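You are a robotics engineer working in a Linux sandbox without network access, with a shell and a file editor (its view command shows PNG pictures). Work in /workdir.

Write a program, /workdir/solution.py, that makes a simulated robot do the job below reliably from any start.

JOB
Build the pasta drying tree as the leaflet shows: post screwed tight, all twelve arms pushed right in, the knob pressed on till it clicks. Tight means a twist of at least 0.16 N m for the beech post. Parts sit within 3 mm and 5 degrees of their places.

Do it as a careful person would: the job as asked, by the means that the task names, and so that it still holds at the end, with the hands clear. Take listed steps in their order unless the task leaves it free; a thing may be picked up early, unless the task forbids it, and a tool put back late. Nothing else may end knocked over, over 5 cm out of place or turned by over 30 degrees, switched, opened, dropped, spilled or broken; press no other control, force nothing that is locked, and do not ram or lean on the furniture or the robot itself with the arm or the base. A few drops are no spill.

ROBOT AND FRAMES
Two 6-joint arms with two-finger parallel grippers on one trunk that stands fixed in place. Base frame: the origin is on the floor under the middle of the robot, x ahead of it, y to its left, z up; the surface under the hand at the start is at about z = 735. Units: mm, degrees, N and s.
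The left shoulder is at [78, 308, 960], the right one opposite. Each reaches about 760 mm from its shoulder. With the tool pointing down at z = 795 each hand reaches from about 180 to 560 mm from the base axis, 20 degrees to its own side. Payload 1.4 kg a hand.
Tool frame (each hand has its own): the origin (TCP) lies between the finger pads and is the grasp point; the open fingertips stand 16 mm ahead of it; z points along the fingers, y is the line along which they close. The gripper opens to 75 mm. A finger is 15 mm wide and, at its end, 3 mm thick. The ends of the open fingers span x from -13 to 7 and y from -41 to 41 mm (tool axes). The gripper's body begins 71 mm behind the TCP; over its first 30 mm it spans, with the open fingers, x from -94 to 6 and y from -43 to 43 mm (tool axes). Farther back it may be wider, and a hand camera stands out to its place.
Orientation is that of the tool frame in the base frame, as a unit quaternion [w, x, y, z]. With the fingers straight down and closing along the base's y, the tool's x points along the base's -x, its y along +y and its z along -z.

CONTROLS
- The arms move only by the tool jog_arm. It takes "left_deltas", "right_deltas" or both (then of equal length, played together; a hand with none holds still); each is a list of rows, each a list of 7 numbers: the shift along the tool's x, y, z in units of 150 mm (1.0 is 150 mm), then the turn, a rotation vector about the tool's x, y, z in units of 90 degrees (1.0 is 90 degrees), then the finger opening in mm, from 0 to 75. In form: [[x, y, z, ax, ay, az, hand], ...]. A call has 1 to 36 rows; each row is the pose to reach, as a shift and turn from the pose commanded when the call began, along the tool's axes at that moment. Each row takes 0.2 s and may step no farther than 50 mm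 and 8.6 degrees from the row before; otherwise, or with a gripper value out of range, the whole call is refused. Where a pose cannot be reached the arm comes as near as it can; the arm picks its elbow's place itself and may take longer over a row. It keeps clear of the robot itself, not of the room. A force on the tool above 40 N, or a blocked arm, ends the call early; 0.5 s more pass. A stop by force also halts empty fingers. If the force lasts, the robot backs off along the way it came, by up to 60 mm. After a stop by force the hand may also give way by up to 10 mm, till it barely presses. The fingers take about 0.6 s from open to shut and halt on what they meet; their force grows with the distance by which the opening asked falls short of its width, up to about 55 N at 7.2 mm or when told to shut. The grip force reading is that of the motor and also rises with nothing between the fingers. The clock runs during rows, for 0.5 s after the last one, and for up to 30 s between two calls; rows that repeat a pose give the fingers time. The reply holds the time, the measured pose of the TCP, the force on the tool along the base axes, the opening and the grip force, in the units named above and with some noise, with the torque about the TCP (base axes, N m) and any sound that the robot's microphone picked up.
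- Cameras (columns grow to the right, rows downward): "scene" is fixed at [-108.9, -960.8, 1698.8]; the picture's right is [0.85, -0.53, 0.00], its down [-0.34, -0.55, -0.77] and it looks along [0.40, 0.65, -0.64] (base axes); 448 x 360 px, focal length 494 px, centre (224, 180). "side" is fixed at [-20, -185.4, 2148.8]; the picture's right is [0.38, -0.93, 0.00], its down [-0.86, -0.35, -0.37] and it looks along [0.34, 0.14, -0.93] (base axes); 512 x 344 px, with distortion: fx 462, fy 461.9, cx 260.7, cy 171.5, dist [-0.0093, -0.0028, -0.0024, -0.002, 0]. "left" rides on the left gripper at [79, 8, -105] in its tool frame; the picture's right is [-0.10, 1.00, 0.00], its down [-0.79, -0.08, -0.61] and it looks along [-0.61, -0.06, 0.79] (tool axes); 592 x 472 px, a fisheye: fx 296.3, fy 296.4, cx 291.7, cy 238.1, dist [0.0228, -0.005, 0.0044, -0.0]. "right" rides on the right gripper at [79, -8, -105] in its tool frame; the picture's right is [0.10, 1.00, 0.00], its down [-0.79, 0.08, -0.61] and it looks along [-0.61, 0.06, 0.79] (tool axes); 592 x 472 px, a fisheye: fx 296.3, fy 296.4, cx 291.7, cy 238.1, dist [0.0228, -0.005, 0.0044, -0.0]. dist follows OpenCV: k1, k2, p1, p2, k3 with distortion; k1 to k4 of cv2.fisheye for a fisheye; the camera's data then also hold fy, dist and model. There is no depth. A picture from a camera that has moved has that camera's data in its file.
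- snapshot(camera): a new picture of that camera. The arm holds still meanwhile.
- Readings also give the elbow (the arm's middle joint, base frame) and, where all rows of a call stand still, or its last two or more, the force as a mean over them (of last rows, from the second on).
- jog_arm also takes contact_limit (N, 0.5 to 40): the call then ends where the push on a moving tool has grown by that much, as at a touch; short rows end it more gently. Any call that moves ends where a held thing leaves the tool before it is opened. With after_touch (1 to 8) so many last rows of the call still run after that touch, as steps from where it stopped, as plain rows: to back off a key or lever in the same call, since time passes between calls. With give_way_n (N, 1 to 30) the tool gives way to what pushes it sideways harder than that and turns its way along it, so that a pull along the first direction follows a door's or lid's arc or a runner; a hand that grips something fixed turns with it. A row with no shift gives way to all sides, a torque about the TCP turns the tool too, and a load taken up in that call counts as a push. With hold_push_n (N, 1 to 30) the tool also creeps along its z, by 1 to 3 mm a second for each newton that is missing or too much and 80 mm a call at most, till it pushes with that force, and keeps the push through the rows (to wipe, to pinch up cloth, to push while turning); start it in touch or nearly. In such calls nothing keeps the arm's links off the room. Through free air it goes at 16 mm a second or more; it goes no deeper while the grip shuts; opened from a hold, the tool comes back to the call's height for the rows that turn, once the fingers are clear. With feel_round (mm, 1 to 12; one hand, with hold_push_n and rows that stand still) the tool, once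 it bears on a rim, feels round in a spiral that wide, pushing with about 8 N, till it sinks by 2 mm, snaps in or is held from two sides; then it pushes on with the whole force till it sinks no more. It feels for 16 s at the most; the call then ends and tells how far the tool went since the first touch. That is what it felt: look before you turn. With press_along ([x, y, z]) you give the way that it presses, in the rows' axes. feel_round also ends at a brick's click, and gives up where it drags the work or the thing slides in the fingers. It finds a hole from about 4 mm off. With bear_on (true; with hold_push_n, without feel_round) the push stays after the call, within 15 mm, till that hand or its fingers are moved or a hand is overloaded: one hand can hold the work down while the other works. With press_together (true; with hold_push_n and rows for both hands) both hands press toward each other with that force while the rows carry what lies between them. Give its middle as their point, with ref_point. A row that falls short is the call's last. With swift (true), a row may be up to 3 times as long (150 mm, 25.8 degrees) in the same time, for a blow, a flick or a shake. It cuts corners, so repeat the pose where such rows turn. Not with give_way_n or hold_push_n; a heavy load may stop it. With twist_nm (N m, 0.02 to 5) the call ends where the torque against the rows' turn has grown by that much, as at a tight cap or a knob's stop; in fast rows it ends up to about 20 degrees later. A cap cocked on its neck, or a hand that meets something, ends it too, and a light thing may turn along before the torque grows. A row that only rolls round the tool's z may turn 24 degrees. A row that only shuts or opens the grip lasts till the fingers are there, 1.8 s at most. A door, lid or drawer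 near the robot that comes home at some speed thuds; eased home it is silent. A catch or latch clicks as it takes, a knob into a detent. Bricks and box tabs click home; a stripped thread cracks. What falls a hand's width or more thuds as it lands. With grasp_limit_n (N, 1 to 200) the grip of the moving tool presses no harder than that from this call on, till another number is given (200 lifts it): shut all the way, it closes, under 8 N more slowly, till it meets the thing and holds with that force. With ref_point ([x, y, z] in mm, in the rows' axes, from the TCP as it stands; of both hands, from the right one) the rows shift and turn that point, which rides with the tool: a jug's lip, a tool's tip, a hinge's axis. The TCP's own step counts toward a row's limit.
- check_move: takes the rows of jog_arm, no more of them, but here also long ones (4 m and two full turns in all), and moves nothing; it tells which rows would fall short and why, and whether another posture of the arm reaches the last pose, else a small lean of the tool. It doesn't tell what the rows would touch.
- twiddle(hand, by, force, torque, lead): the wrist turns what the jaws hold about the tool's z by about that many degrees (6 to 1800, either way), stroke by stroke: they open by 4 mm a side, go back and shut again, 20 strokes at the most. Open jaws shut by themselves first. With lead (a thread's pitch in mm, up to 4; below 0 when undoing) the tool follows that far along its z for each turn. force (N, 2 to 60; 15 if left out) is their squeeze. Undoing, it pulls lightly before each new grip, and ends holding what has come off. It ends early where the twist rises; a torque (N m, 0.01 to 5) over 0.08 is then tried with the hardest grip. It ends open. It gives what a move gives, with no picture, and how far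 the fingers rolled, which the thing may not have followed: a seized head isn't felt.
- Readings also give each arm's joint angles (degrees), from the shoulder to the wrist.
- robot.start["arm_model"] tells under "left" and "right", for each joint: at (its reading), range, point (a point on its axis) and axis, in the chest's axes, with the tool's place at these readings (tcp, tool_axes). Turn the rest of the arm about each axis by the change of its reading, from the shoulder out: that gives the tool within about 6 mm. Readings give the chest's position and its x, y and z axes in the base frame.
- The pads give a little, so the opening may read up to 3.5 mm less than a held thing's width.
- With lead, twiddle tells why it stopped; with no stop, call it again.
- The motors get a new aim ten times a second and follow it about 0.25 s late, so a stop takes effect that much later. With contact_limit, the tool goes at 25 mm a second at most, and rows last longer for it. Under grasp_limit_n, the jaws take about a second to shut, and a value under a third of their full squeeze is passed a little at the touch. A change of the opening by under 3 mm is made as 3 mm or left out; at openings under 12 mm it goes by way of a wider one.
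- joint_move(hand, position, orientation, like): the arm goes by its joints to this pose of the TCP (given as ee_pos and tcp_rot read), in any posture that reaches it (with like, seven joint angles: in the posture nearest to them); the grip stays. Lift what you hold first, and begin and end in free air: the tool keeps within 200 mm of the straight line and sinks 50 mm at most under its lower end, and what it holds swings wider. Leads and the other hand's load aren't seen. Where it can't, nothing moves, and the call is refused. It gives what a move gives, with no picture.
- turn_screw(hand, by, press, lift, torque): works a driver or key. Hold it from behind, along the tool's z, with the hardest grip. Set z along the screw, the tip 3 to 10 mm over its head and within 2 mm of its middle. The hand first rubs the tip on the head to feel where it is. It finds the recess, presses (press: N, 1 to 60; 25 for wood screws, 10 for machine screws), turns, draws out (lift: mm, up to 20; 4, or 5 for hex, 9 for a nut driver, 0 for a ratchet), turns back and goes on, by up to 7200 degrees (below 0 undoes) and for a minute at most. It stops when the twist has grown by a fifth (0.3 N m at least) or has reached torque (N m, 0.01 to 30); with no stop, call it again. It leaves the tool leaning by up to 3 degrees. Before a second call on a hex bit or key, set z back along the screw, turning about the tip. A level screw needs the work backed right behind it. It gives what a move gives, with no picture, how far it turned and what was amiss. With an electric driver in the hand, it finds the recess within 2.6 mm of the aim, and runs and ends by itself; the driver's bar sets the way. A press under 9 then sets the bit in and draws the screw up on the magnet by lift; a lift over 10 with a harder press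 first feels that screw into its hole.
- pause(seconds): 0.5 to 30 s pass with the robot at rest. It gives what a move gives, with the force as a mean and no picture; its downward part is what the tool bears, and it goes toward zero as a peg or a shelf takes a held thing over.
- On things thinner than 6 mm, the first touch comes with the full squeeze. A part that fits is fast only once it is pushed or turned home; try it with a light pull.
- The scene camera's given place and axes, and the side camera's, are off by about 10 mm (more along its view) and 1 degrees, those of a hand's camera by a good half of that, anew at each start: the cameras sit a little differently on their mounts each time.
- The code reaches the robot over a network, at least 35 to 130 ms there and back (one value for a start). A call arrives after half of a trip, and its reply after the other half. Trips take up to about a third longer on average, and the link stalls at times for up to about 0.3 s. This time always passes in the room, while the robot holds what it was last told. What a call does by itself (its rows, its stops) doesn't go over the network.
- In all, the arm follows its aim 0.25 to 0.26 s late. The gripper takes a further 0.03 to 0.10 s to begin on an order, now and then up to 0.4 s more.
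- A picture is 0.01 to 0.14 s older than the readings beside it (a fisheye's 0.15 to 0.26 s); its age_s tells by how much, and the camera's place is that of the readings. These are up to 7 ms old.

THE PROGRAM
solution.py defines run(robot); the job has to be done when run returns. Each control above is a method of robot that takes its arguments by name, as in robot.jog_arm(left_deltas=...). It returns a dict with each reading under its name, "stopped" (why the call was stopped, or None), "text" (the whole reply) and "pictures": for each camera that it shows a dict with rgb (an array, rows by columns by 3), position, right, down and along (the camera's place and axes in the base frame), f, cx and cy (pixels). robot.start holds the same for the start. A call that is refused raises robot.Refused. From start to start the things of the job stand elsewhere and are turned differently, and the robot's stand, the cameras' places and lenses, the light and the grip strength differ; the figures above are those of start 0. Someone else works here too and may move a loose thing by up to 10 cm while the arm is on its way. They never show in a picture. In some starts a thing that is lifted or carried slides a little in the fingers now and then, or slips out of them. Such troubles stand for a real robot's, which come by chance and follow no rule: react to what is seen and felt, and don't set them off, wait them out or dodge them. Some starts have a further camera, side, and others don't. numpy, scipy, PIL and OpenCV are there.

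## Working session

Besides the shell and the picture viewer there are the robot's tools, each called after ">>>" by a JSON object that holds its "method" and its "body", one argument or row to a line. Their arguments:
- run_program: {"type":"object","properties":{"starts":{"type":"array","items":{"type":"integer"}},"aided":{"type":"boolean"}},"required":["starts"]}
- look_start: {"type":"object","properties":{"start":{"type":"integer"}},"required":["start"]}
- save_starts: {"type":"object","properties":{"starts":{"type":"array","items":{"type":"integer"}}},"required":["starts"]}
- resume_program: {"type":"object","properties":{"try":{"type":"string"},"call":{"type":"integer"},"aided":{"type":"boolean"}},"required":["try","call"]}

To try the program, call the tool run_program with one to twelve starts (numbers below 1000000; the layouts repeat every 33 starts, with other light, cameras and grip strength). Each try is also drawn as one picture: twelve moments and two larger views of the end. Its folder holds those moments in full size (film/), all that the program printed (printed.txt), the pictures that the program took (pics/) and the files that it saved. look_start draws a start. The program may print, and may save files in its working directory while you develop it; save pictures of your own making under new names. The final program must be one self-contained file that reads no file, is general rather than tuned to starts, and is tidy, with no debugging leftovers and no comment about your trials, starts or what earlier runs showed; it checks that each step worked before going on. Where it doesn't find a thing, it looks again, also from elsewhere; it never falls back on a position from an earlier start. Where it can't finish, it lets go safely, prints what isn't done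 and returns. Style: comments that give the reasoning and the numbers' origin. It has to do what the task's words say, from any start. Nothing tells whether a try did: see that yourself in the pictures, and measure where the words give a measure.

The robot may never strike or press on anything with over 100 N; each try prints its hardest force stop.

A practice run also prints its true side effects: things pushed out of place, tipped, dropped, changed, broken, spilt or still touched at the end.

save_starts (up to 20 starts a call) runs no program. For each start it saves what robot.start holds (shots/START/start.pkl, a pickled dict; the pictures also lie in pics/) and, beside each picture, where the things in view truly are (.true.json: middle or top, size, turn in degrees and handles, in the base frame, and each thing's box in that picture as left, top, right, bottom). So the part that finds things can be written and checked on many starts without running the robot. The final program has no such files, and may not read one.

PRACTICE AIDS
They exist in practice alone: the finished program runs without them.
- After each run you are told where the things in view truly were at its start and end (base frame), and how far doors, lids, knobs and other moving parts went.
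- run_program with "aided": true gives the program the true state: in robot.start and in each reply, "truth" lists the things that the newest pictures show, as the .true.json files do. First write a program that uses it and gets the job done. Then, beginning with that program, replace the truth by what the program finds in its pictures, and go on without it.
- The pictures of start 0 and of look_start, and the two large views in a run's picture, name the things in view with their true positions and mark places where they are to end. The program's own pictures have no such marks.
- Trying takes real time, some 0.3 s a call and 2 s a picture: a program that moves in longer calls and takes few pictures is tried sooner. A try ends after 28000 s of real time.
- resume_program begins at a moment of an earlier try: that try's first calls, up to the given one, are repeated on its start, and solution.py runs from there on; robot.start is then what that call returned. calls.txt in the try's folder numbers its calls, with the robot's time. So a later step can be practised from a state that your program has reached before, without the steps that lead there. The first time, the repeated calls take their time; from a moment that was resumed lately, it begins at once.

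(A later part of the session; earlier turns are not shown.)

```bash
cd /workdir && cat src/p1_base.py src/p3_motion.py
```

```text
"""Builds the pasta drying tree: post onto the foot, twelve arms level by level, then the knob.

The arms' readings are off by several degrees, so everything is measured with the hand cameras.
One Kalman filter holds the errors of both arms and the poses of the parts; each picture updates
it through the outlines of the parts' known shapes. Moves are planned in true space and turned
into the readings that get there. Units: mm, degrees, N.
"""
from collections import namedtuple

import cv2
import numpy as np
from scipy.spatial.distance import cdist
from scipy.spatial.transform import Rotation

# Sizes of the kit, as the hand cameras measure them.
TABLE = 735.0                                   # height of the table top (task text)
FOOT_R, FOOT_RIM, FOOT_H = 75.0, 20.0, 24.0     # its top rises a little from the rim inwards
STUD_R, STUD_H = 4.0, 11.0
POST_R, POST_H, SPIGOT_R, SPIGOT_H = 22.0, 240.0, 5.0, 10.0
HOLE_Z = 100.0 + 24.0 * np.arange(6)            # six levels of two opposite holes ...
HOLE_TURN = 30.0                                # ... each turned this much from the one below
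HOLE_DEPTH = 18.0
THREAD_PITCH = 3.0
DOWEL_R, DOWEL_L = 6.0, 150.0
RACK_PITCH, RACK_H = 38.0, 22.0                 # the arms lie half sunk in their racks
BALL_R, BALL_Z, COLLAR_R, COLLAR_H = 16.0, 29.0, 15.0, 12.0
BEVEL = 1.5                                     # all rims are chamfered

X, Y, Z = np.eye(3)
RAD = np.pi / 180


class Mishap(Exception):
    """A step did not work; the message says how."""


# ---------------------------------------------------------------- geometry

def norm(v):
    return np.linalg.norm(v, axis=-1)


def unit(v):
    v = np.asarray(v, float)
    return v / (norm(v)[..., None] + 1e-12)


def dot(a, b):
    return (a * b).sum(-1)


def wrap(angle, period=360.0):
    return (angle + period / 2) % period - period / 2


def ramp(value, zero, one):
    return np.clip((value - zero) / (one - zero), 0, 1)


def heading(angle):
    """Level unit vector(s) at this azimuth."""
    a = np.asarray(angle) * RAD
    return np.stack([np.cos(a), np.sin(a), 0 * a], -1)


def azimuth(v):
    return np.arctan2(v[..., 1], v[..., 0]) / RAD


def between(a, b):
    return np.arccos(np.clip(dot(unit(a), unit(b)), -1, 1)) / RAD


def spin(axis, angle):
    """Rotation matrices about coordinate axis 0, 1 or 2."""
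    a = np.asarray(angle, float) * RAD
    i, j = (axis + 1) % 3, (axis + 2) % 3
    R = np.zeros(a.shape + (3, 3))
    R[..., axis, axis] = 1
    R[..., i, i] = R[..., j, j] = np.cos(a)
    R[..., j, i], R[..., i, j] = np.sin(a), -np.sin(a)
    return R


def rot(vector):
    return cv2.Rodrigues(np.asarray(vector, float) * RAD)[0]


def rotvec(R):
    return Rotation.from_matrix(R).as_rotvec() / RAD


def frame(R=np.eye(3), p=(0, 0, 0)):
    R, p = np.asarray(R, float), np.asarray(p, float)
    T = np.zeros(np.broadcast_shapes(R.shape[:-2], p.shape[:-1]) + (4, 4))
    T[..., :3, :3], T[..., :3, 3], T[..., 3, 3] = R, p, 1
    return T


def along(z, p=(0, 0, 0), x=Z):
    """Frame at p with this z axis, its x axis as near to x as can be."""
    z = unit(z)
    y = np.cross(z, x)
    y = unit(y if norm(y) > 1e-3 else np.cross(z, np.roll(x, 1)))
    return frame(np.column_stack([np.cross(y, z), y, z]), p)


def place(T):
    return T[..., :3, 3]


def inv(T):
    return np.linalg.inv(T)


def carry(T, points):
    return np.asarray(points) @ np.swapaxes(T[..., :3, :3], -1, -2) + (
        place(T) if T.ndim == 2 else place(T)[..., None, :])


def shifted(T, by):
    return frame(T[..., :3, :3], place(T) + by)


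def nudged(T, twist):
    """T shifted by twist[:3] and turned about its own origin by twist[3:]."""
    return frame(rot(twist[3:6]) @ T[:3, :3], place(T) + twist[:3])


def swung(T, centre, vector):
    """T turned about a point."""
    return frame(rot(vector), centre) @ shifted(T, -np.asarray(centre))


def gap(A, B):
    """The twist that nudges A to B."""
    return np.r_[place(B) - place(A), rotvec(B[:3, :3] @ A[:3, :3].T)]


def to_segment(points, a, b):
    t = np.clip((points - a) @ (b - a) / (dot(b - a, b - a) + 1e-9), 0, 1)
    return norm(points - a - t[..., None] * (b - a))


# ---------------------------------------------------------------- arm model

# Link sizes and joint ranges from robot.start["arm_model"]; the two arms are mirror images.
SHOULDER = np.array([60.0, 300.0, 960.0])       # on the first (upright) axis, level with the second
SHOULDER_OUT, UPPER_ARM, WRIST_LINK = 20.0, 264.0, 74.0
FOREARM = np.array([245.0, 0.0, 60.0])
WRIST = np.array([-44.0, 0.0, -166.3])          # where the last two axes cross, in the tool frame
LOWEST = np.array([-148.0, -88, 2, -88, 2, -118])
HIGHEST = np.array([173.0, 118, 175, 88, 178, 118])
TOOL_DOWN = np.diag([-1.0, 1, -1])


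def chain(side, q):
    """Tool pose, a point on each joint axis and the axes; side is +1 (left) or -1 (right)."""
    q = np.asarray(q, float)
    yaw = spin(2, -side * q[..., 0])
    upper, fore, link = (yaw @ spin(1, a) for a in
                         (q[..., 1], q[..., 1] + q[..., 2] - 90, q[..., 1:4].sum(-1) - 180))
    hand = link @ spin(0, side * (q[..., 4] - 90))
    R = hand @ spin(2, side * q[..., 5]) @ TOOL_DOWN
    base = SHOULDER * [1, side, 1] + 0 * yaw[..., 0]
    shoulder = base + SHOULDER_OUT * yaw[..., 0]
    elbow = shoulder + UPPER_ARM * upper[..., 2]
    knuckle = elbow + fore @ FOREARM
    wrist = knuckle - WRIST_LINK * link[..., 2]
    points = np.stack([base, shoulder, elbow, knuckle, wrist, wrist], -2)
    axes = np.stack([-side * yaw[..., 2]] + 3 * [yaw[..., 1]]
                    + [side * link[..., 0], side * hand[..., 2]], -2)
    return frame(R, wrist - R @ WRIST), points, axes


def joints_for(side, T):
    """Inverse of chain. Out of reach, the elbow angle comes out far beyond its range."""
    wrist = place(T) + T[..., :3, :3] @ WRIST - SHOULDER * [1, side, 1]
    yaw = azimuth(wrist)
    M = spin(2, -yaw) @ T[..., :3, :3] @ TOOL_DOWN
    pitch = np.arctan2(M[..., 0, 2], M[..., 2, 2])
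    out = norm(wrist[..., :2]) - SHOULDER_OUT + WRIST_LINK * np.sin(pitch)
    up = wrist[..., 2] + WRIST_LINK * np.cos(pitch)
    fore = norm(FOREARM)
    cosine = (out ** 2 + up ** 2 - UPPER_ARM ** 2 - fore ** 2) / (2 * UPPER_ARM * fore)
    bend = np.arccos(np.clip(cosine, -1, 1))
    lean = np.arctan2(out, up) - np.arctan2(fore * np.sin(bend), UPPER_ARM + fore * np.cos(bend))
    j2, j3 = lean / RAD, (bend + np.arctan2(FOREARM[2], FOREARM[0])) / RAD
    return np.stack([-side * yaw, j2, np.where(cosine > 1, -90, j3), wrap(pitch / RAD + 180 - j2 - j3),
                     90 - side * np.arcsin(np.clip(M[..., 1, 2], -1, 1)) / RAD,
                     side * np.arctan2(M[..., 1, 0], M[..., 1, 1]) / RAD], -1)


def leeway(q):
    """Degrees left to the nearest joint stop. The elbow is straight at 14, so it counts from 20."""
    return np.minimum(np.minimum(q - LOWEST, HIGHEST - q).min(-1), q[..., 2] - 20)


def weight_torques(tool, points, axes, load=0.0):
    """Gravity's torque (N m) at the joints, from rough link masses and a load in kg."""
    masses = [(1.3, points[1:3].mean(0), 2), (1.0, points[2:4].mean(0), 3),
              (0.45, 0.3 * points[3] + 0.7 * points[4], 4), (0.4, points[5], 5),
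              (0.7, carry(tool, [-35, 0, -85]), 6), (load, place(tool), 5)]
    return sum(dot(axes, np.cross(at - points, -9.81e-3 * kg * Z)) * (np.arange(6) < carried_by)
               for kg, at, carried_by in masses)


# ---------------------------------------------------------------- moving

# The hand as balls (x, y, z, radius) in the tool frame: a finger from its inner face, then the rest.
FINGER_BALLS = np.array([[3, 1.5, 13, 3], [-4, 1.5, 13, 3], [0, 3, 1, 5], [-15, 3, 0, 5], [0, 5, -15, 6],
                         [-15, 5, -15, 6], [-30, 5, -17, 6], [-4, 9, -35, 10], [-25, 9, -35, 10],
                         [-46, 8, -36, 9], [-8, 13, -56, 14], [-37, 13, -56, 14], [-64, 11, -58, 12]])
BODY_BALLS = np.array([[x, y, -92, 22] for x in (-15, -44, -73) for y in (-23, 23)]
                      + [[-88, y, -77, 8] for y in (-35, 0, 35)]
                      + [[-44, 0, -128, 44], [-44, 0, -166, 48], [79, 0, -105, 20], [52, 0, -118, 14],
                         [22, 0, -130, 16]])
SIGHT_BALLS = np.array([[55, 0, -50, 3], [35, 0, 0, 3]])  # the camera's view of what lies before the fingers
# Where check_move finds the robot itself: the slab that carries the arms, and round each upper arm.
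SLAB_MIDDLE, SLAB_HALF, UPPER_ARM_R = 832 * Z, np.array([178.0, 443, 35]), 58.0
CLUTTER_H = 13.0                                # the post's holder, the only low thing not tracked
LEAFLET_H = 290.0
TRAVEL, BRISK, STEADY, GENTLE = 70.0, 40.0, 20.0, 6.0   # mm a row of 0.2 s; a degree counts as 5 mm
GIVE = np.array([0.17, 0.15, 0.33, 3.0, 3.6, 5.7])      # degrees per N m, from each joint's lag under load


def pointing(azimuth_, pitch, roll=0.0):
    """Tool axes for fingers that point down, raised by pitch towards this azimuth."""
    return spin(2, azimuth_) @ spin(1, -np.asarray(pitch)) @ TOOL_DOWN @ spin(2, roll)


def backed(T, by):
    return T @ frame(p=-np.multiply.outer(by, Z))


def combinations(*values):
    return [v.ravel() for v in np.meshgrid(*values, indexing="ij")]


def cell_of(points):
    index = np.rint((points[..., :2] - GRID[0, 0, :2]) / CELL).astype(int)
    return tuple(np.moveaxis(np.clip(index, 0, np.array(GRID.shape[:2]) - 1), -1, 0))


def distance_to(cells):
    return CELL * cv2.distanceTransform(np.uint8(~cells), cv2.DIST_L2, 5)


def paced(path, pace):
    """Rows along a dense joint path, each of at most pace, easing in and out."""
    tools = chain(1, path)[0]
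    steps = np.maximum(norm(np.diff(place(tools), axis=0)), 5 * np.maximum(
        norm(rotvec(tools[1:, :3, :3] @ np.swapaxes(tools[:-1, :3, :3], 1, 2))),
        1.2 * abs(np.diff(path, axis=0)).max(1)))
    run = np.r_[0, np.cumsum(steps + 1e-6)]
    count = int(np.ceil(run[-1] / pace + (1.4 if pace > GENTLE else 0)))
    sizes = np.minimum(np.minimum(np.arange(1, count + 1) * 0.55, np.arange(count, 0, -1) * 0.45), 1)
    at = run[-1] * (np.cumsum(sizes) / sizes.sum() if pace > GENTLE else np.arange(1, count + 1) / count)
    return np.column_stack([np.interp(at, run, joint) for joint in path.T])


def through(stations, count=16):
    return np.vstack([np.linspace(a, b, count) for a, b in zip(stations, stations[1:])])


def pushing(arm, path, force):
    """The joint path told so far beyond itself that the tool, held to it, exerts this force."""
    tool, points, axes = chain(arm.side, path)
    return path + GIVE * dot(axes, np.cross(place(tool)[..., None, :] - points,
                                            np.asarray(force)[..., None, :])) / 1000


class Rig(Tracker):
    """The robot's two arms among the things: moves in true space, and pictures."""

    def __init__(self, robot):
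        super().__init__()
        self.robot = robot
        self.clutter = self.leaflet = np.full(GRID.shape[:2], 1e3)     # distances seen from above
        self.variety = 0.0                      # grows after mishaps, so that plans do not repeat
        self.stopped, self.heard = None, ""
        self.note(robot.start)
        for arm in self.arms:
            arm.told = arm.read

    def other(self, arm):
        return self.arms[arm is self.arms[0]]

    def held(self, arm):
        return [t for t in self.things if t.holder is arm]

    def note(self, reply):
        for arm in self.arms:
            if arm.name + "_ee_pos" in reply:
                w, x, y, z = reply[arm.name + "_tcp_rot"]
                arm.heed(frame(Rotation.from_quat([x, y, z, w]).as_matrix(), reply[arm.name + "_ee_pos"]))
                arm.width = reply[arm.name + "_gripper_width"]
                arm.force, arm.torque = (np.array(reply[arm.name + k]) for k in ("_force", "_wrist_torque"))
        return reply

    # ---- room

    def hand_balls(self, arm, width=None, load=True):
        """Balls in the tool frame that cover the hand and what it holds."""
        finger = FINGER_BALLS + [0, (max(arm.grip, arm.width) if width is None else width) / 2, 0, 0]
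        hand = [finger, finger * [1, -1, 1, 1], BODY_BALLS]
        for thing in self.held(arm) if load else []:
            for _, a, b, r in thing.solids_at(thing.pose):
                run = np.linspace(a, b, 2 + int(norm(b - a) / 15))
                inset = np.clip(np.minimum(norm(run - a), norm(run - b)), 0.7 * r, r) if norm(b - a) else r
                hand.append(np.c_[run, inset * np.ones(len(run))])
        return np.vstack(hand)

    @staticmethod
    def true_balls(arm, q, hand, rough=False):
        """Centres and radii of the hand's balls and of some along the forearm, for each joint pose."""
        tool, points, _ = chain(arm.side, q + (arm.error[OFFSET] if rough else arm.bend(q.mean(0))))
        links = [points[:, 3] + t * (points[:, k] - points[:, 3]) for k, t in ((4, 0.5), (2, 0), (2, 0.25), (2, 0.5))]
        centres = np.concatenate([carry(tool, hand[:, :3]), np.stack(links, 1)], 1)
        return carry(arm.base(), centres), np.r_[hand[:, 3], 48, 48, 40, 40]

    @staticmethod
    def own_room(arm, q, hand):
        """The hand's distance to the robot itself, by the readings, as the robot judges it."""
        tool, points, _ = chain(arm.side, q)
        hand = np.vstack([hand, SIGHT_BALLS])
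        centres = carry(tool, hand[:, :3])
        outside = abs(centres - SLAB_MIDDLE) - SLAB_HALF
        slab = norm(np.maximum(outside, 0)) + np.minimum(outside.max(-1), 0)
        way, off = unit(points[:, 2:3] - points[:, 1:2]), centres - points[:, 1:2]
        link = norm(off - np.clip(dot(off, way), -90, UPPER_ARM)[..., None] * way) - UPPER_ARM_R
        return (np.minimum(slab, link) - hand[:, 3]).min(1)

    def clearance(self, arm, q, without=(), width=None, load=True, partner=None, rough=False):
        """For each joint pose, the least distance to the table, the things and the robot.

        The other arm counts at the joint poses given as partner, else where it is.
        """
        hand, other = self.hand_balls(arm, width, load), self.other(arm)
        centres, radii = self.true_balls(arm, q, hand, rough)
        height, cells = centres[..., 2] - TABLE, cell_of(centres)
        room = np.minimum.reduce([height, np.maximum(self.clutter[cells], height - CLUTTER_H),
                                  np.maximum(self.leaflet[cells], height - LEAFLET_H)])
        low, high = centres.min((0, 1)) - 110, centres.max((0, 1)) + 110
        for _, a, b, r in self.solids(list(without) + self.held(arm), frames=True):
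            if (np.maximum(a, b) + r < low).any() or (np.minimum(a, b) - r > high).any():
                continue
            length, off = norm(b - a), centres - a
            if length:
                run = off @ unit(b - a)
                side = np.sqrt(np.maximum(np.einsum("...i,...i", off, off) - run ** 2, 0)) - r
                end = abs(run - length / 2) - length / 2
                room = np.minimum(room, np.where(np.minimum(side, end) > 0, np.hypot(side, end), np.maximum(side, end)))
            else:
                room = np.minimum(room, norm(off) - r)
        for theirs in [other.told] if partner is None else partner:
            middles, sizes = self.true_balls(other, theirs[None], self.hand_balls(other, load=False))
            # The robot keeps a wide berth between one arm's links and anything of the other.
            links = [np.arange(len(r)) >= len(r) - 4 for r in (radii, sizes)]
            apart = cdist(centres.reshape(-1, 3), middles[0]).reshape(room.shape + (-1,)) - sizes
            room = np.minimum(room, (apart - np.where(np.logical_or.outer(*links), 42, 10)).min(-1))
        return np.minimum((room - radii).min(1), self.own_room(arm, q, hand))

    def ease(self, arm, tools, without, width, backs=(0,)):
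        """How comfortably an empty hand takes these poses, also backed off; -inf where it cannot."""
        q = np.array([arm.rough_reading_for(backed(tools, by)) for by in backs])
        slack = leeway(q).min(0)
        score, good = np.full(slack.shape, -np.inf), slack > 4
        if good.any():
            room = np.min([self.clearance(arm, at[good], without, width, False, (), True) for at in q], 0)
            score[good] = np.where(room > -1, np.minimum(slack[good], 20) + 4 * np.minimum(room, 6), -np.inf)
        return score + self.variety * self.random.normal(size=score.shape)

    def route(self, arm, goal, berth):
        """A clear joint path: straight if it can be, else by the nearest of many random stations."""
        start = arm.told
        ends = self.clearance(arm, np.array([start, goal]))
        spread = np.array([18, 16, 18, 25, 20, 25])
        tries = [[start, goal]]
        for size in np.linspace(0.3, 2, 300):
            t = np.sort(self.random.beta(0.7, 0.7, (1 + len(tries) % 3, 1)), 0)
            lean = spread * self.random.normal(size=(len(t), 6)) - [4, 12, 8, 0, 0, 0]
            stations = start + t * (goal - start) + size * (0.15 + 3.4 * t * (1 - t)) * lean
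            tries.append([start, *np.clip(stations, LOWEST + [4, 4, 22, 4, 10, 4], HIGHEST - 4), goal])
        best = (-np.inf, None)
        for stations in tries:
            path = through(stations, 40 // (len(stations) - 1))
            # The berth is for cut corners and lag; near the ends only what they have is asked.
            run = np.r_[0, np.cumsum(norm(np.diff(path, axis=0)))]
            wanted = np.minimum(berth, np.minimum(ends[0] + run / 2, ends[1] + (run[-1] - run) / 2) - 2)
            spare = (self.clearance(arm, path) - wanted).min()
            if spare >= 0:
                return path
            best = max(best, (spare, path), key=lambda found: found[0])
        dbg("route short by", best[0], ends)  #D
        if best[0] < 8 - berth:
            raise Mishap(f"no clear way for the {arm.name} arm")
        return best[1]

    def arc(self, arm, begin, centre, angle, shift=(0, 0, 0)):
        """The joint path of the true tool from a pose round an upright axis."""
        return np.array([arm.reading_for(shifted(swung(begin, centre, t * angle * Z), t * np.asarray(shift)))
                         for t in np.linspace(0, 1, 2 + int(abs(angle) / 5))])

    def line(self, arm, goal, start=None, relative=False):
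        """The joint path of a straight move of the true tool.

        With relative, the way from the measured pose is added to the told one, so that whatever
        friction and load hold the arm back by stays allowed for.
        """
        first = arm.q if relative else arm.told if start is None else start
        begin = arm.tool(first)
        twist = gap(begin, goal)
        count = 2 + int(max(norm(twist[:3]) / 25, norm(twist[3:]) / 10))
        path = np.array([arm.reading_for(nudged(begin, t * twist)) for t in np.linspace(0, 1, count)])
        return path + (arm.told - arm.q if relative else 0)

    def within_reach(self, arm, path, width=None):
        """A joint path, cut short where it nears a joint's stop or the robot itself."""
        path = through(path, 4)
        room = np.minimum(leeway(path) - 1, self.own_room(arm, path, self.hand_balls(arm, width)))
        return path[:np.argmax(np.r_[room, -np.inf] < min(0, room[0] - 2))]

    # ---- calls

    def play(self, moves, **options):
        """Runs rows of joint readings with their openings, {arm: [(q, grip), ...]}; False if cut short."""
        moves = {arm: rows for arm, rows in moves.items() if rows}
        length, done = max(map(len, moves.values()), default=0), 0
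        moves = {arm: rows + rows[-1:] * (length - len(rows)) for arm, rows in moves.items()}
        while done < length:
            deltas, count, swift = {}, min(36, length - done), False
            for arm, rows in moves.items():
                tools = chain(arm.side, [arm.told] + [q for q, _ in rows[done:done + count]])[0]
                local = inv(tools[0]) @ tools[1:]
                turns, steps = rotvec(local[:, :3, :3]), inv(tools[:-1]) @ tools[1:]
                count = min(count, 1 + np.argmax(np.r_[norm(turns)[:-1] > 150, True]))
                swift |= norm(place(steps)).max() > 49 or norm(rotvec(steps[:, :3, :3])).max() > 8.4
                deltas[arm] = np.c_[place(local) / 150, turns / 90, [g for _, g in rows[done:done + len(local)]]]
            reply = self.note(self.robot.jog_arm(
                **{arm.name + "_deltas": rows[:count].tolist() for arm, rows in deltas.items()},
                **options, **({"swift": True} if swift else {})))
            done += count
            self.stopped = reply["stopped"]
            self.heard += str(reply.get("heard") or "")
            cut = self.stopped or any("out of reach" in key or "as far as" in key for key in reply)
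            for arm, rows in moves.items():
                arm.told, arm.grip = rows[done - 1]
            for arm in self.arms if cut else []:    # both are then commanded to where they were
                arm.told, arm.trust = arm.read, 0
            dbg_play(self, moves, reply, count, options)  #D
            for arm in self.arms:
                if self.held(arm) and arm.width < 0.6 * self.held(arm)[0].width:
                    raise Mishap(f"the {self.held(arm)[0].name} slipped out of the {arm.name} hand")
            if cut:
                return False
        return True

    def catch_up(self, arms):
        """After a stop the commanded pose is only roughly known; readings in free air tell it anew."""
        for arm in arms:
            if not arm.load:
                arm.trust += 1
                arm.told = arm.told + (arm.read - arm.told) / arm.trust

    @staticmethod
    def rows(arm, path, pace, grip=None):
        return [(q, arm.grip if grip is None else grip) for q in paced(path, pace)]

    def still(self, arm, count=1, grip=None):
        return [(arm.told, arm.grip if grip is None else grip)] * count

    def travel(self, goals, grip=None, berth=20):
        """Takes arms to joint readings by clear ways, empty hands with this opening.

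        Where the robot finds a way too near itself, the arms go one at a time and wider.
        """
        moves = {arm: self.rows(arm, self.route(arm, q, berth), TRAVEL, None if self.held(arm) else grip)
                 for arm, q in goals.items()}
        if self.play({arm: rows + rows[-1:] for arm, rows in moves.items()}):
            return self.catch_up(goals)
        if self.stopped or berth > 40:
            raise Mishap("an arm was stopped on its way")
        for arm, q in goals.items():
            self.travel({arm: q}, grip, berth + 20)

    def glide(self, goals, pace=STEADY, relative=False, grip=None, **options):
        """Straight moves to true tool poses."""
        moves = {arm: self.rows(arm, self.line(arm, T, relative=relative), pace, grip)
                 for arm, T in goals.items()}
        return self.play({arm: rows + rows[-1:] for arm, rows in moves.items()}, **options)

    def settle(self, goals, within=0.7):
        """Small moves till the measured poses are the wanted ones, whatever friction holds back."""
        for _ in range(3):
            off = {arm: gap(arm.tool(), T) for arm, T in goals.items()}
            late = {arm: T for arm, T in goals.items()      # friction reads up to 10 N; more is a touch
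                    if norm(off[arm] * [1, 1, 1, 1.5, 1.5, 1.5]) > within and norm(arm.force) < 10}
            if not late or not self.glide(late, GENTLE, relative=True):
                break

    def squeeze(self, openings, **options):
        """Opens or shuts the fingers; such a row lasts till they are there."""
        self.play({arm: self.still(arm, 2, grip) for arm, grip in openings.items()}, **options)

    def picture(self, arm):
        view = View(arm, self.robot.snapshot(camera=arm.name)["pictures"][arm.name])
        self.drift(arm, view.q)
        return view

    def look(self, arm, *things):
        """A picture, and how well each of these things fits it. Only the first may have moved far."""
        view = self.picture(arm)
        return view, [self.see(view, thing, doubt=thing is things[0]) for thing in things]

    def viewpoint(self, arm, target, back, unlike=(), partner=None):
        """Joint readings that point the hand at a target from a free side, across these azimuths."""
        turn, pitch, roll = combinations(np.arange(-180, 180, 15), (25, 40, 55, 70), (0, -40, 40, -80, 80))
        tools = backed(frame(pointing(turn, pitch, roll), target), back)
        q = arm.rough_reading_for(tools)
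        cost = (norm(q - arm.told) / 12 + abs(roll) / 8 + abs(pitch - 50) / 3 + 2 * np.maximum(0, 15 - leeway(q))
                + sum(weight * np.cos((turn - angle) * RAD) ** 6 for angle, weight in unlike))
        good = np.flatnonzero(leeway(q) > 5)
        room = self.clearance(arm, q[good], width=75, partner=partner) if len(good) else np.zeros(1)
        if room.max() < 12:
            raise Mishap(f"no place for the {arm.name} camera")
        best = good[np.argmin(cost[good] + np.where(room > 12, np.maximum(0, 35 - room), np.inf))]
        dbg("viewpoint", turn[best], pitch[best], roll[best], cost[best], unlike)  #D
        return arm.reading_for(tools[best])
```

```bash
cd /workdir && cat src/p4_job.py; cat src/dev_head.py src/dev_tail.py lg.sh
```

```text
# ---------------------------------------------------------------- handling

# Joint readings from which the two cameras see the whole table from some 40 cm up. The wrist
# turns both ways between them, so that its errors can be told from the other joints'.
SURVEY = np.array([[-5, -5, 92, 86, 90, 0], [5, 12, 78, 72, 95, 75],
                   [30, 5, 85, 70, 90, 0], [-5, 10, 80, 78, 85, -80]], float)
REST = np.array([-35.0, 0, 90, 85, 90, 0])      # out to the side, clear of the tree and the other arm
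HOVER = 60.0                                    # how far short of a grasp the hand stops to look
SPARE = 18.0                                    # how much wider than a thing the fingers open
AROUND = np.arange(0, 360, 15)
IN_THE_PADS = np.array([1, 0, 1, 0, 1, 0])      # a held thing can slide along them, and turn between them


def knob_grasps(turns, pitches, back=4):
    """By the ball; at pitch 0 from straight above a standing knob."""
    turn, pitch = combinations(turns, pitches)
    return backed(frame(pointing(turn, pitch), BALL_Z * Z), back)


def rod_grasps(turns, heights, leans, backs=(4,), flips=(0,)):
    """From the side of the post or a dowel, leaning towards its origin; at turn 0 along its x."""
    turn, height, lean, back, flip = combinations(turns, heights, leans, backs, flips)
    return backed(frame(pointing(turn, 90 - lean, flip), height[:, None] * Z), back)


def flat(shift, turn):
    """The spread of a thing that rests at a known height."""
    return np.array([shift, shift, 0.4, 0.1, 0.1, turn])


class Handler(Rig):
    """Picks things up and puts them down."""

    passing = None                              # a thing that is only being taken elsewhere

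    def scene(self, *first):
        """The things worth fitting to a picture, these ones first."""
        return list(first) + [t for t in self.things
                              if t.solids and t.pose is not None and not t.holder and t not in first]

    def check(self, arm, thing, complaint):
        """Looks at a thing and its surroundings; it has to be where it is thought to be."""
        if (self.look(arm, *self.scene(thing))[1][0] or 0) < 0.5:
            raise Mishap(f"the {thing.name} {complaint}")

    def free_table(self, without):
        """For each cell, the distance to anything on the table but these things."""
        return np.minimum(self.clutter, distance_to(covered(self.solids(without, frames=True), 0)))

    def rest(self, *arms):
        self.travel({arm: REST for arm in arms if norm(arm.told - REST) > 4})

    def take(self, picks):
        """Grips things, {arm: (thing, grasp in its frame)}, after a last look at each from close by."""
        self.rest(*(arm for arm in self.arms if arm not in picks and not self.held(arm)))
        goals = {arm: arm.reading_for(backed(thing.pose @ grasp, HOVER)) for arm, (thing, grasp) in picks.items()}
        self.travel(goals, min(75, max(thing.width for thing, _ in picks.values()) + SPARE))
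        moves = {}
        for arm, (thing, grasp) in picks.items():
            self.loosen(thing, thing.freedom * [1, 1, 1, 0.5, 0.5, 0.5])
            self.check(arm, thing, "is not where it was")
            halfway = self.line(arm, backed(thing.pose @ grasp, HOVER / 2))
            rows = self.rows(arm, np.vstack([halfway, self.line(arm, thing.pose @ grasp, halfway[-1])]), STEADY)
            moves[arm] = rows + rows[-1:]
        if not self.play(moves):
            raise Mishap("a hand met something on its way to a grasp")
        self.settle({arm: thing.pose @ grasp for arm, (thing, grasp) in picks.items()}, 2.5)
        # A finger that bears on the table would rub as it shuts.
        self.glide({arm: shifted(arm.tool(), 1.5 * Z) for arm in picks if arm.force[2] > 10}, GENTLE)
        self.squeeze({arm: 0 for arm in picks}, grasp_limit_n=200)
        missed = [arm for arm, (thing, _) in picks.items() if abs(arm.width + 1 - thing.width) > 3]
        for arm, (thing, grasp) in picks.items():
            if arm not in missed:
                # The flat pads bring what they close on into their middle plane, the tool's y = 0.
                pose, height = inv(arm.tool()) @ thing.pose, grasp[2, 3]
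                axis = unit(pose[:3, 2] * [1, 0, 1])
                pose = along(axis, carry(pose, height * Z) * [1, 0, 1] - height * axis, pose[:3, 0])
                self.put(thing, arm.tool() @ pose, 0.3 * np.ones(6), arm)
                self.loosen(thing, IN_THE_PADS, arm.tool())
                arm.load = thing.weight
        if missed:
            raise Mishap(f"the {missed[0].name} hand missed the {picks[missed[0]][0].name}")

    def lift(self, arms, by=45):
        """Lifts what the hands hold straight up, and sees how it sits in the fingers."""
        paths = {arm: self.line(arm, shifted(arm.tool(), by * Z), relative=True) for arm in arms}
        self.play({arm: self.rows(arm, self.within_reach(arm, path), STEADY) for arm, path in paths.items()})
        for arm in arms:
            self.see_held(self.picture(arm), *self.held(arm))

    def see_held(self, view, thing, slides=(0, 3, 10)):
        """Fits a held thing. It may have slid by about these mm, but the farther, the better it has to fit."""
        before, best = self.P.copy(), (0.6, None)
        for rung, slide in enumerate(slides):
            self.loosen(thing, slide * IN_THE_PADS, thing.holder.tool())
            fit = self.match(view, thing)
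            self.P = before.copy()
            if fit and not fit.surprising and fit.share - 0.08 * rung >= best[0]:
                best = fit.share - 0.08 * rung, fit
            if best[0] > 0.85:
                break
        if best[1]:
            self.learn(best[1])
        return bool(best[1])

    def let_go(self, arm, spread, pose=None):
        """From now on the held thing stands by itself; the fingers have yet to open."""
        thing, = self.held(arm)
        self.put(thing, thing.world() if pose is None else pose, spread)
        arm.load = 0.0

    def withdraw(self, *arms):
        """Opens the fingers and backs them off."""
        moves = {}
        for arm in arms:
            opening = min(75, arm.width + SPARE) if arm.grip == 0 else arm.grip
            path = self.within_reach(arm, self.line(arm, backed(arm.tool(), HOVER), arm.read), opening)
            moves[arm] = [(arm.read, arm.grip)] + [(arm.read, opening)] * 3 + self.rows(arm, path, BRISK, opening)
            moves[arm] += moves[arm][-1:]
        if self.play(moves):
            self.catch_up(arms)

    def plan(self, thing, grasps, targets, costs):
        """The arm, grasp and target with which a thing is best moved; None if there are none."""
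        best, opening = (-np.inf, None), thing.width + SPARE
        for arm in self.arms:
            if self.held(arm):
                continue
            picking = self.ease(arm, thing.pose @ grasps, [thing], opening, (0, HOVER))
            picking -= 0.4 * thing.weight * abs(grasps[:, 2, 3] - thing.solids[0].b[2] / 2)
            order = [i for i in np.argsort(-picking)[:150] if picking[i] > -np.inf]
            tools = targets @ grasps[order][:, None]
            hope = picking[order][:, None] - costs + np.minimum(leeway(arm.rough_reading_for(tools)), 20)
            for i, j in [np.unravel_index(np.argsort(-hope, None)[:700], hope.shape)] if order else []:
                score = picking[order][i] - costs[j] + self.ease(arm, tools[i, j], [thing], opening, (0, HOVER))
                k = score.argmax()
                if score[k] > best[0]:
                    best = score[k], (arm, grasps[order[i[k]]], targets[j[k]])
        dbg("plan", thing.name, best[0], best[1] and (best[1][0].name, place(best[1][2]), (thing.pose @ best[1][1])[:3, 2], (best[1][2] @ best[1][1])[:3, 2]))  #D
        return best[1]

    def put_down(self, arm, target):
        thing, = self.held(arm)
        self.travel({arm: arm.reading_for(shifted(target @ inv(thing.pose), 35 * Z))})
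        self.glide({arm: shifted(target @ inv(thing.pose), -0.5 * Z)}, 10, relative=True)
        self.let_go(arm, [4, 4, 1, 1, 1, 4], target)
        self.withdraw(arm)

    def move(self, thing, arm, grasp, target):
        """Picks a thing up and puts it down on the table again."""
        self.passing = thing
        self.take({arm: (thing, grasp)})
        self.lift([arm])
        self.put_down(arm, target)
        self.passing = None
        self.check(arm, thing, "did not stay as it was put down")

    def places(self, thing, lying):
        """Poses on free table, lying (with x down) or standing, and what their nearness to things costs."""
        length, radius = thing.solids[-1].b[2] * lying, thing.width / 2
        x, y, turn = combinations(np.arange(240, 580, 30), np.arange(-480, 490, 30), np.arange(0, 360, 30))
        middles = np.c_[x, y, 0 * x + TABLE + lying * (radius - 0.5)]
        under = middles + np.linspace(-0.5, 0.5, 9)[:, None, None] * length * heading(turn)
        free = self.free_table([thing])[cell_of(under)].min(0) - radius
        poses = frame(spin(2, turn) @ along(X if lying else Z, x=-Z)[:3, :3], under[0])
        cost = np.maximum(0, 45 - free) + norm(middles - place(thing.world())) / 30
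        return poses[free > 15], cost[free > 15]

    def lay_down(self, thing, grasps, next_grasps, takers):
        """Lays a round thing in the open, where one of these arms finds one of the next grasps easy."""
        targets, cost = self.places(thing, True)
        order = np.argsort(cost)[:1200]
        targets, cost = targets[order], cost[order]
        cost -= np.max([self.ease(arm, targets @ grasp, [thing], thing.width + SPARE, (0, HOVER))
                        for arm in takers for grasp in next_grasps], 0)
        order = np.argsort(cost)[np.unique(np.geomspace(1, np.isfinite(cost).sum() + 1, 170).astype(int) - 1)]
        roll = inv(along(thing.pose[:3, 2], place(thing.pose), -Z)) @ thing.pose
        plan = self.plan(thing, grasps, targets[order] @ roll, cost[order])
        if plan is None:
            raise Mishap(f"no way to move the {thing.name}")
        self.move(thing, *plan)

    def put_away(self, arm):
        """Puts what a hand holds on the table, standing or lying as it now is."""
        thing, = self.held(arm)
        now = thing.world()
        lying = now[2, 2] < 0.7
        targets, cost = self.places(thing, lying)
        order = np.argsort(cost)[:600]
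        targets = targets[order] @ (inv(along(now[:3, 2], place(now), -Z)) @ now if lying else frame())
        for above in (0, 4, 8, 16):             # the fingers may reach below a thin thing
            score = self.ease(arm, shifted(targets, above * Z) @ inv(thing.pose), [thing], thing.width + SPARE)
            if score.max() > -np.inf:
                return self.put_down(arm, shifted(targets[np.argmax(score - cost[order])], above * Z))
        raise Mishap(f"no place to put the {thing.name} down")

# ---- development only ----
DBG = dict(file=None, n=0, draw=None)
np.set_printoptions(precision=2, suppress=True, linewidth=220, legacy='1.25')
def dbg(*a):
    if DBG['file']: print(f"[{DBG['n']}]", *[round(float(x), 2) if isinstance(x, (float, np.floating)) else x for x in a], file=DBG['file'], flush=True)
def dbg_see(view, thing, uv, fits, share, change, maha, res):
    dbg(f'  see {view.arm.name[0]} {thing.name} n={len(uv)} share={share:.2f} m={maha:.0f} res={np.median(abs(res[fits])) if fits.any() else 0:.2f}', change, dbg_off(thing, change))
    if DBG['draw']: DBG['draw'](view, thing, uv, fits)
def dbg_off(thing, change):
    name, mid = dict(dowel=('dowel arm', 75), post=('beech post', 125), tree=('beech post', 125), knob=('red top knob', 22.5), foot=('marble foot', 17.5)).get(thing.name, ('', 0))
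    c = [np.array(t['centre']) for t in DBG.get('things', []) if t['name'] == name]
    if not c: return ''
    at = carry(nudged(thing.world(), change), mid * Z)
    return ('held ' if thing.holder else '') + 'off ' + str((at - min(c, key=lambda p: norm(p - at))).round(1))
def dbg_play(rig, moves, reply, count, options):
    for arm in moves:
        dbg(f'play {arm.name[0]} rows={count} t={reply["time_s"]} at', place(arm.tool()).round(1), 'lag', gap(arm.tool(), arm.tool(arm.told)).round(1), 'F', arm.force, 'w', arm.width, options or '', reply['stopped'] or '', [(k, v) for k, v in reply.items() if not k.startswith(('left_', 'right_', 'chest', 'left j', 'right j')) and k not in ('stopped', 'text', 'time_s', 'pictures', 'truth') and not k.startswith('stop')] or '')
import pickle as _pickle, io as _io, zlib as _zlib, base64 as _b64
class _Pk(_pickle.Pickler):
    def persistent_id(s, o):
        if isinstance(o, type) and globals().get(o.__name__) is o and o.__module__ == Thing.__module__: return o.__name__
        if o is DBG.get('robot'): return '_robot'
class _Un(_pickle.Unpickler):
    def persistent_load(s, k): return DBG['robot'] if k == '_robot' else globals()[k]
def checkpoint(job, tag):
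    b = _io.BytesIO(); _Pk(b).dump(job); open(f'ck_{DBG["n"]}_{tag}.bin', 'wb').write(_zlib.compress(b.getvalue())); dbg('CHECKPOINT', tag)
def restore(data):
    return _Un(_io.BytesIO(_zlib.decompress(data))).load()


# ---- development wrapper ----
import json as _json, time as _time, traceback as _tb
class _Rec:
    def __init__(s, robot):
        s._r = robot; s.Refused = robot.Refused; s.start = robot.start; s.t0 = _time.time()
        s._f = open('calls.jsonl', 'w'); s._w('start', {}, robot.start)
    def _w(s, name, kw, r):
        d = {k: v for k, v in r.items() if k != 'pictures'}
        d['pictures'] = {c: {k: v for k, v in p.items() if k != 'rgb'} for c, p in r.get('pictures', {}).items()}
        s._f.write(_json.dumps(dict(n=DBG['n'], name=name, kw=kw, r=d, real=round(_time.time() - s.t0, 1)), default=lambda o: o.tolist()) + '\n'); s._f.flush()
        if name == 'snapshot' and r.get('truth'):
            th = r['truth']; th = th['things'] if isinstance(th, dict) else th
            DBG['things'] = th
            line = ' '.join(t['name'][:5] + str([round(v) for v in (*t['centre'], t['yaw'], t['tilt'])]).replace(' ', '') for t in th if t['name'] in ('marble foot', 'beech post', 'red top knob') or (t['name'] == 'dowel arm' and t['centre'][2] != 757))
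            if line != DBG.get('truth'): dbg('TRUTH', line)
            DBG['truth'] = line
    def __getattr__(s, name):
        if name.startswith('__'): raise AttributeError(name)
        def call(**kw):
            DBG['n'] += 1
            try: r = getattr(s._r, name)(**kw)
            except s.Refused as e:
                s._w(name, kw, {'refused': str(e)}); raise
            s._w(name, kw, r); return r
        return call
_run = run
def run(robot):
    DBG['file'] = open('dbg.txt', 'w'); DBG['n'] = globals().get('FIRST_CALL', 0); DBG['robot'] = rec = _Rec(robot)
    try:
        job = restore(_b64.b64decode(STATE)) if 'STATE' in globals() else None
        if 'experiment' in globals(): experiment(job or Job(rec))
        elif job: job.finish()
        else: _run(rec)
    except Exception:
        dbg(_tb.format_exc()); print(_tb.format_exc()[-500:])
#!/bin/bash
# lg.sh rundir from to [regex to exclude]
grep -E "^\[" /workdir/runs/$1/dbg.txt | awk -v a=$2 -v b=$3 '{ if (match($0,/^\[[0-9]+\]/)) n=substr($0,2,RLENGTH-2)+0; if (n>=a && n<=b) print }' | grep -vE "${4:-^XXX}" | sed -E 's/ +/ /g; s/\[ /[/g; s/ \]/]/g; s/array//g; s/dowel arm/d/g' | sed -E "s/\[?\('stop[^)]*\)\]?,?//g" | cut -c1-${W:-210}
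```

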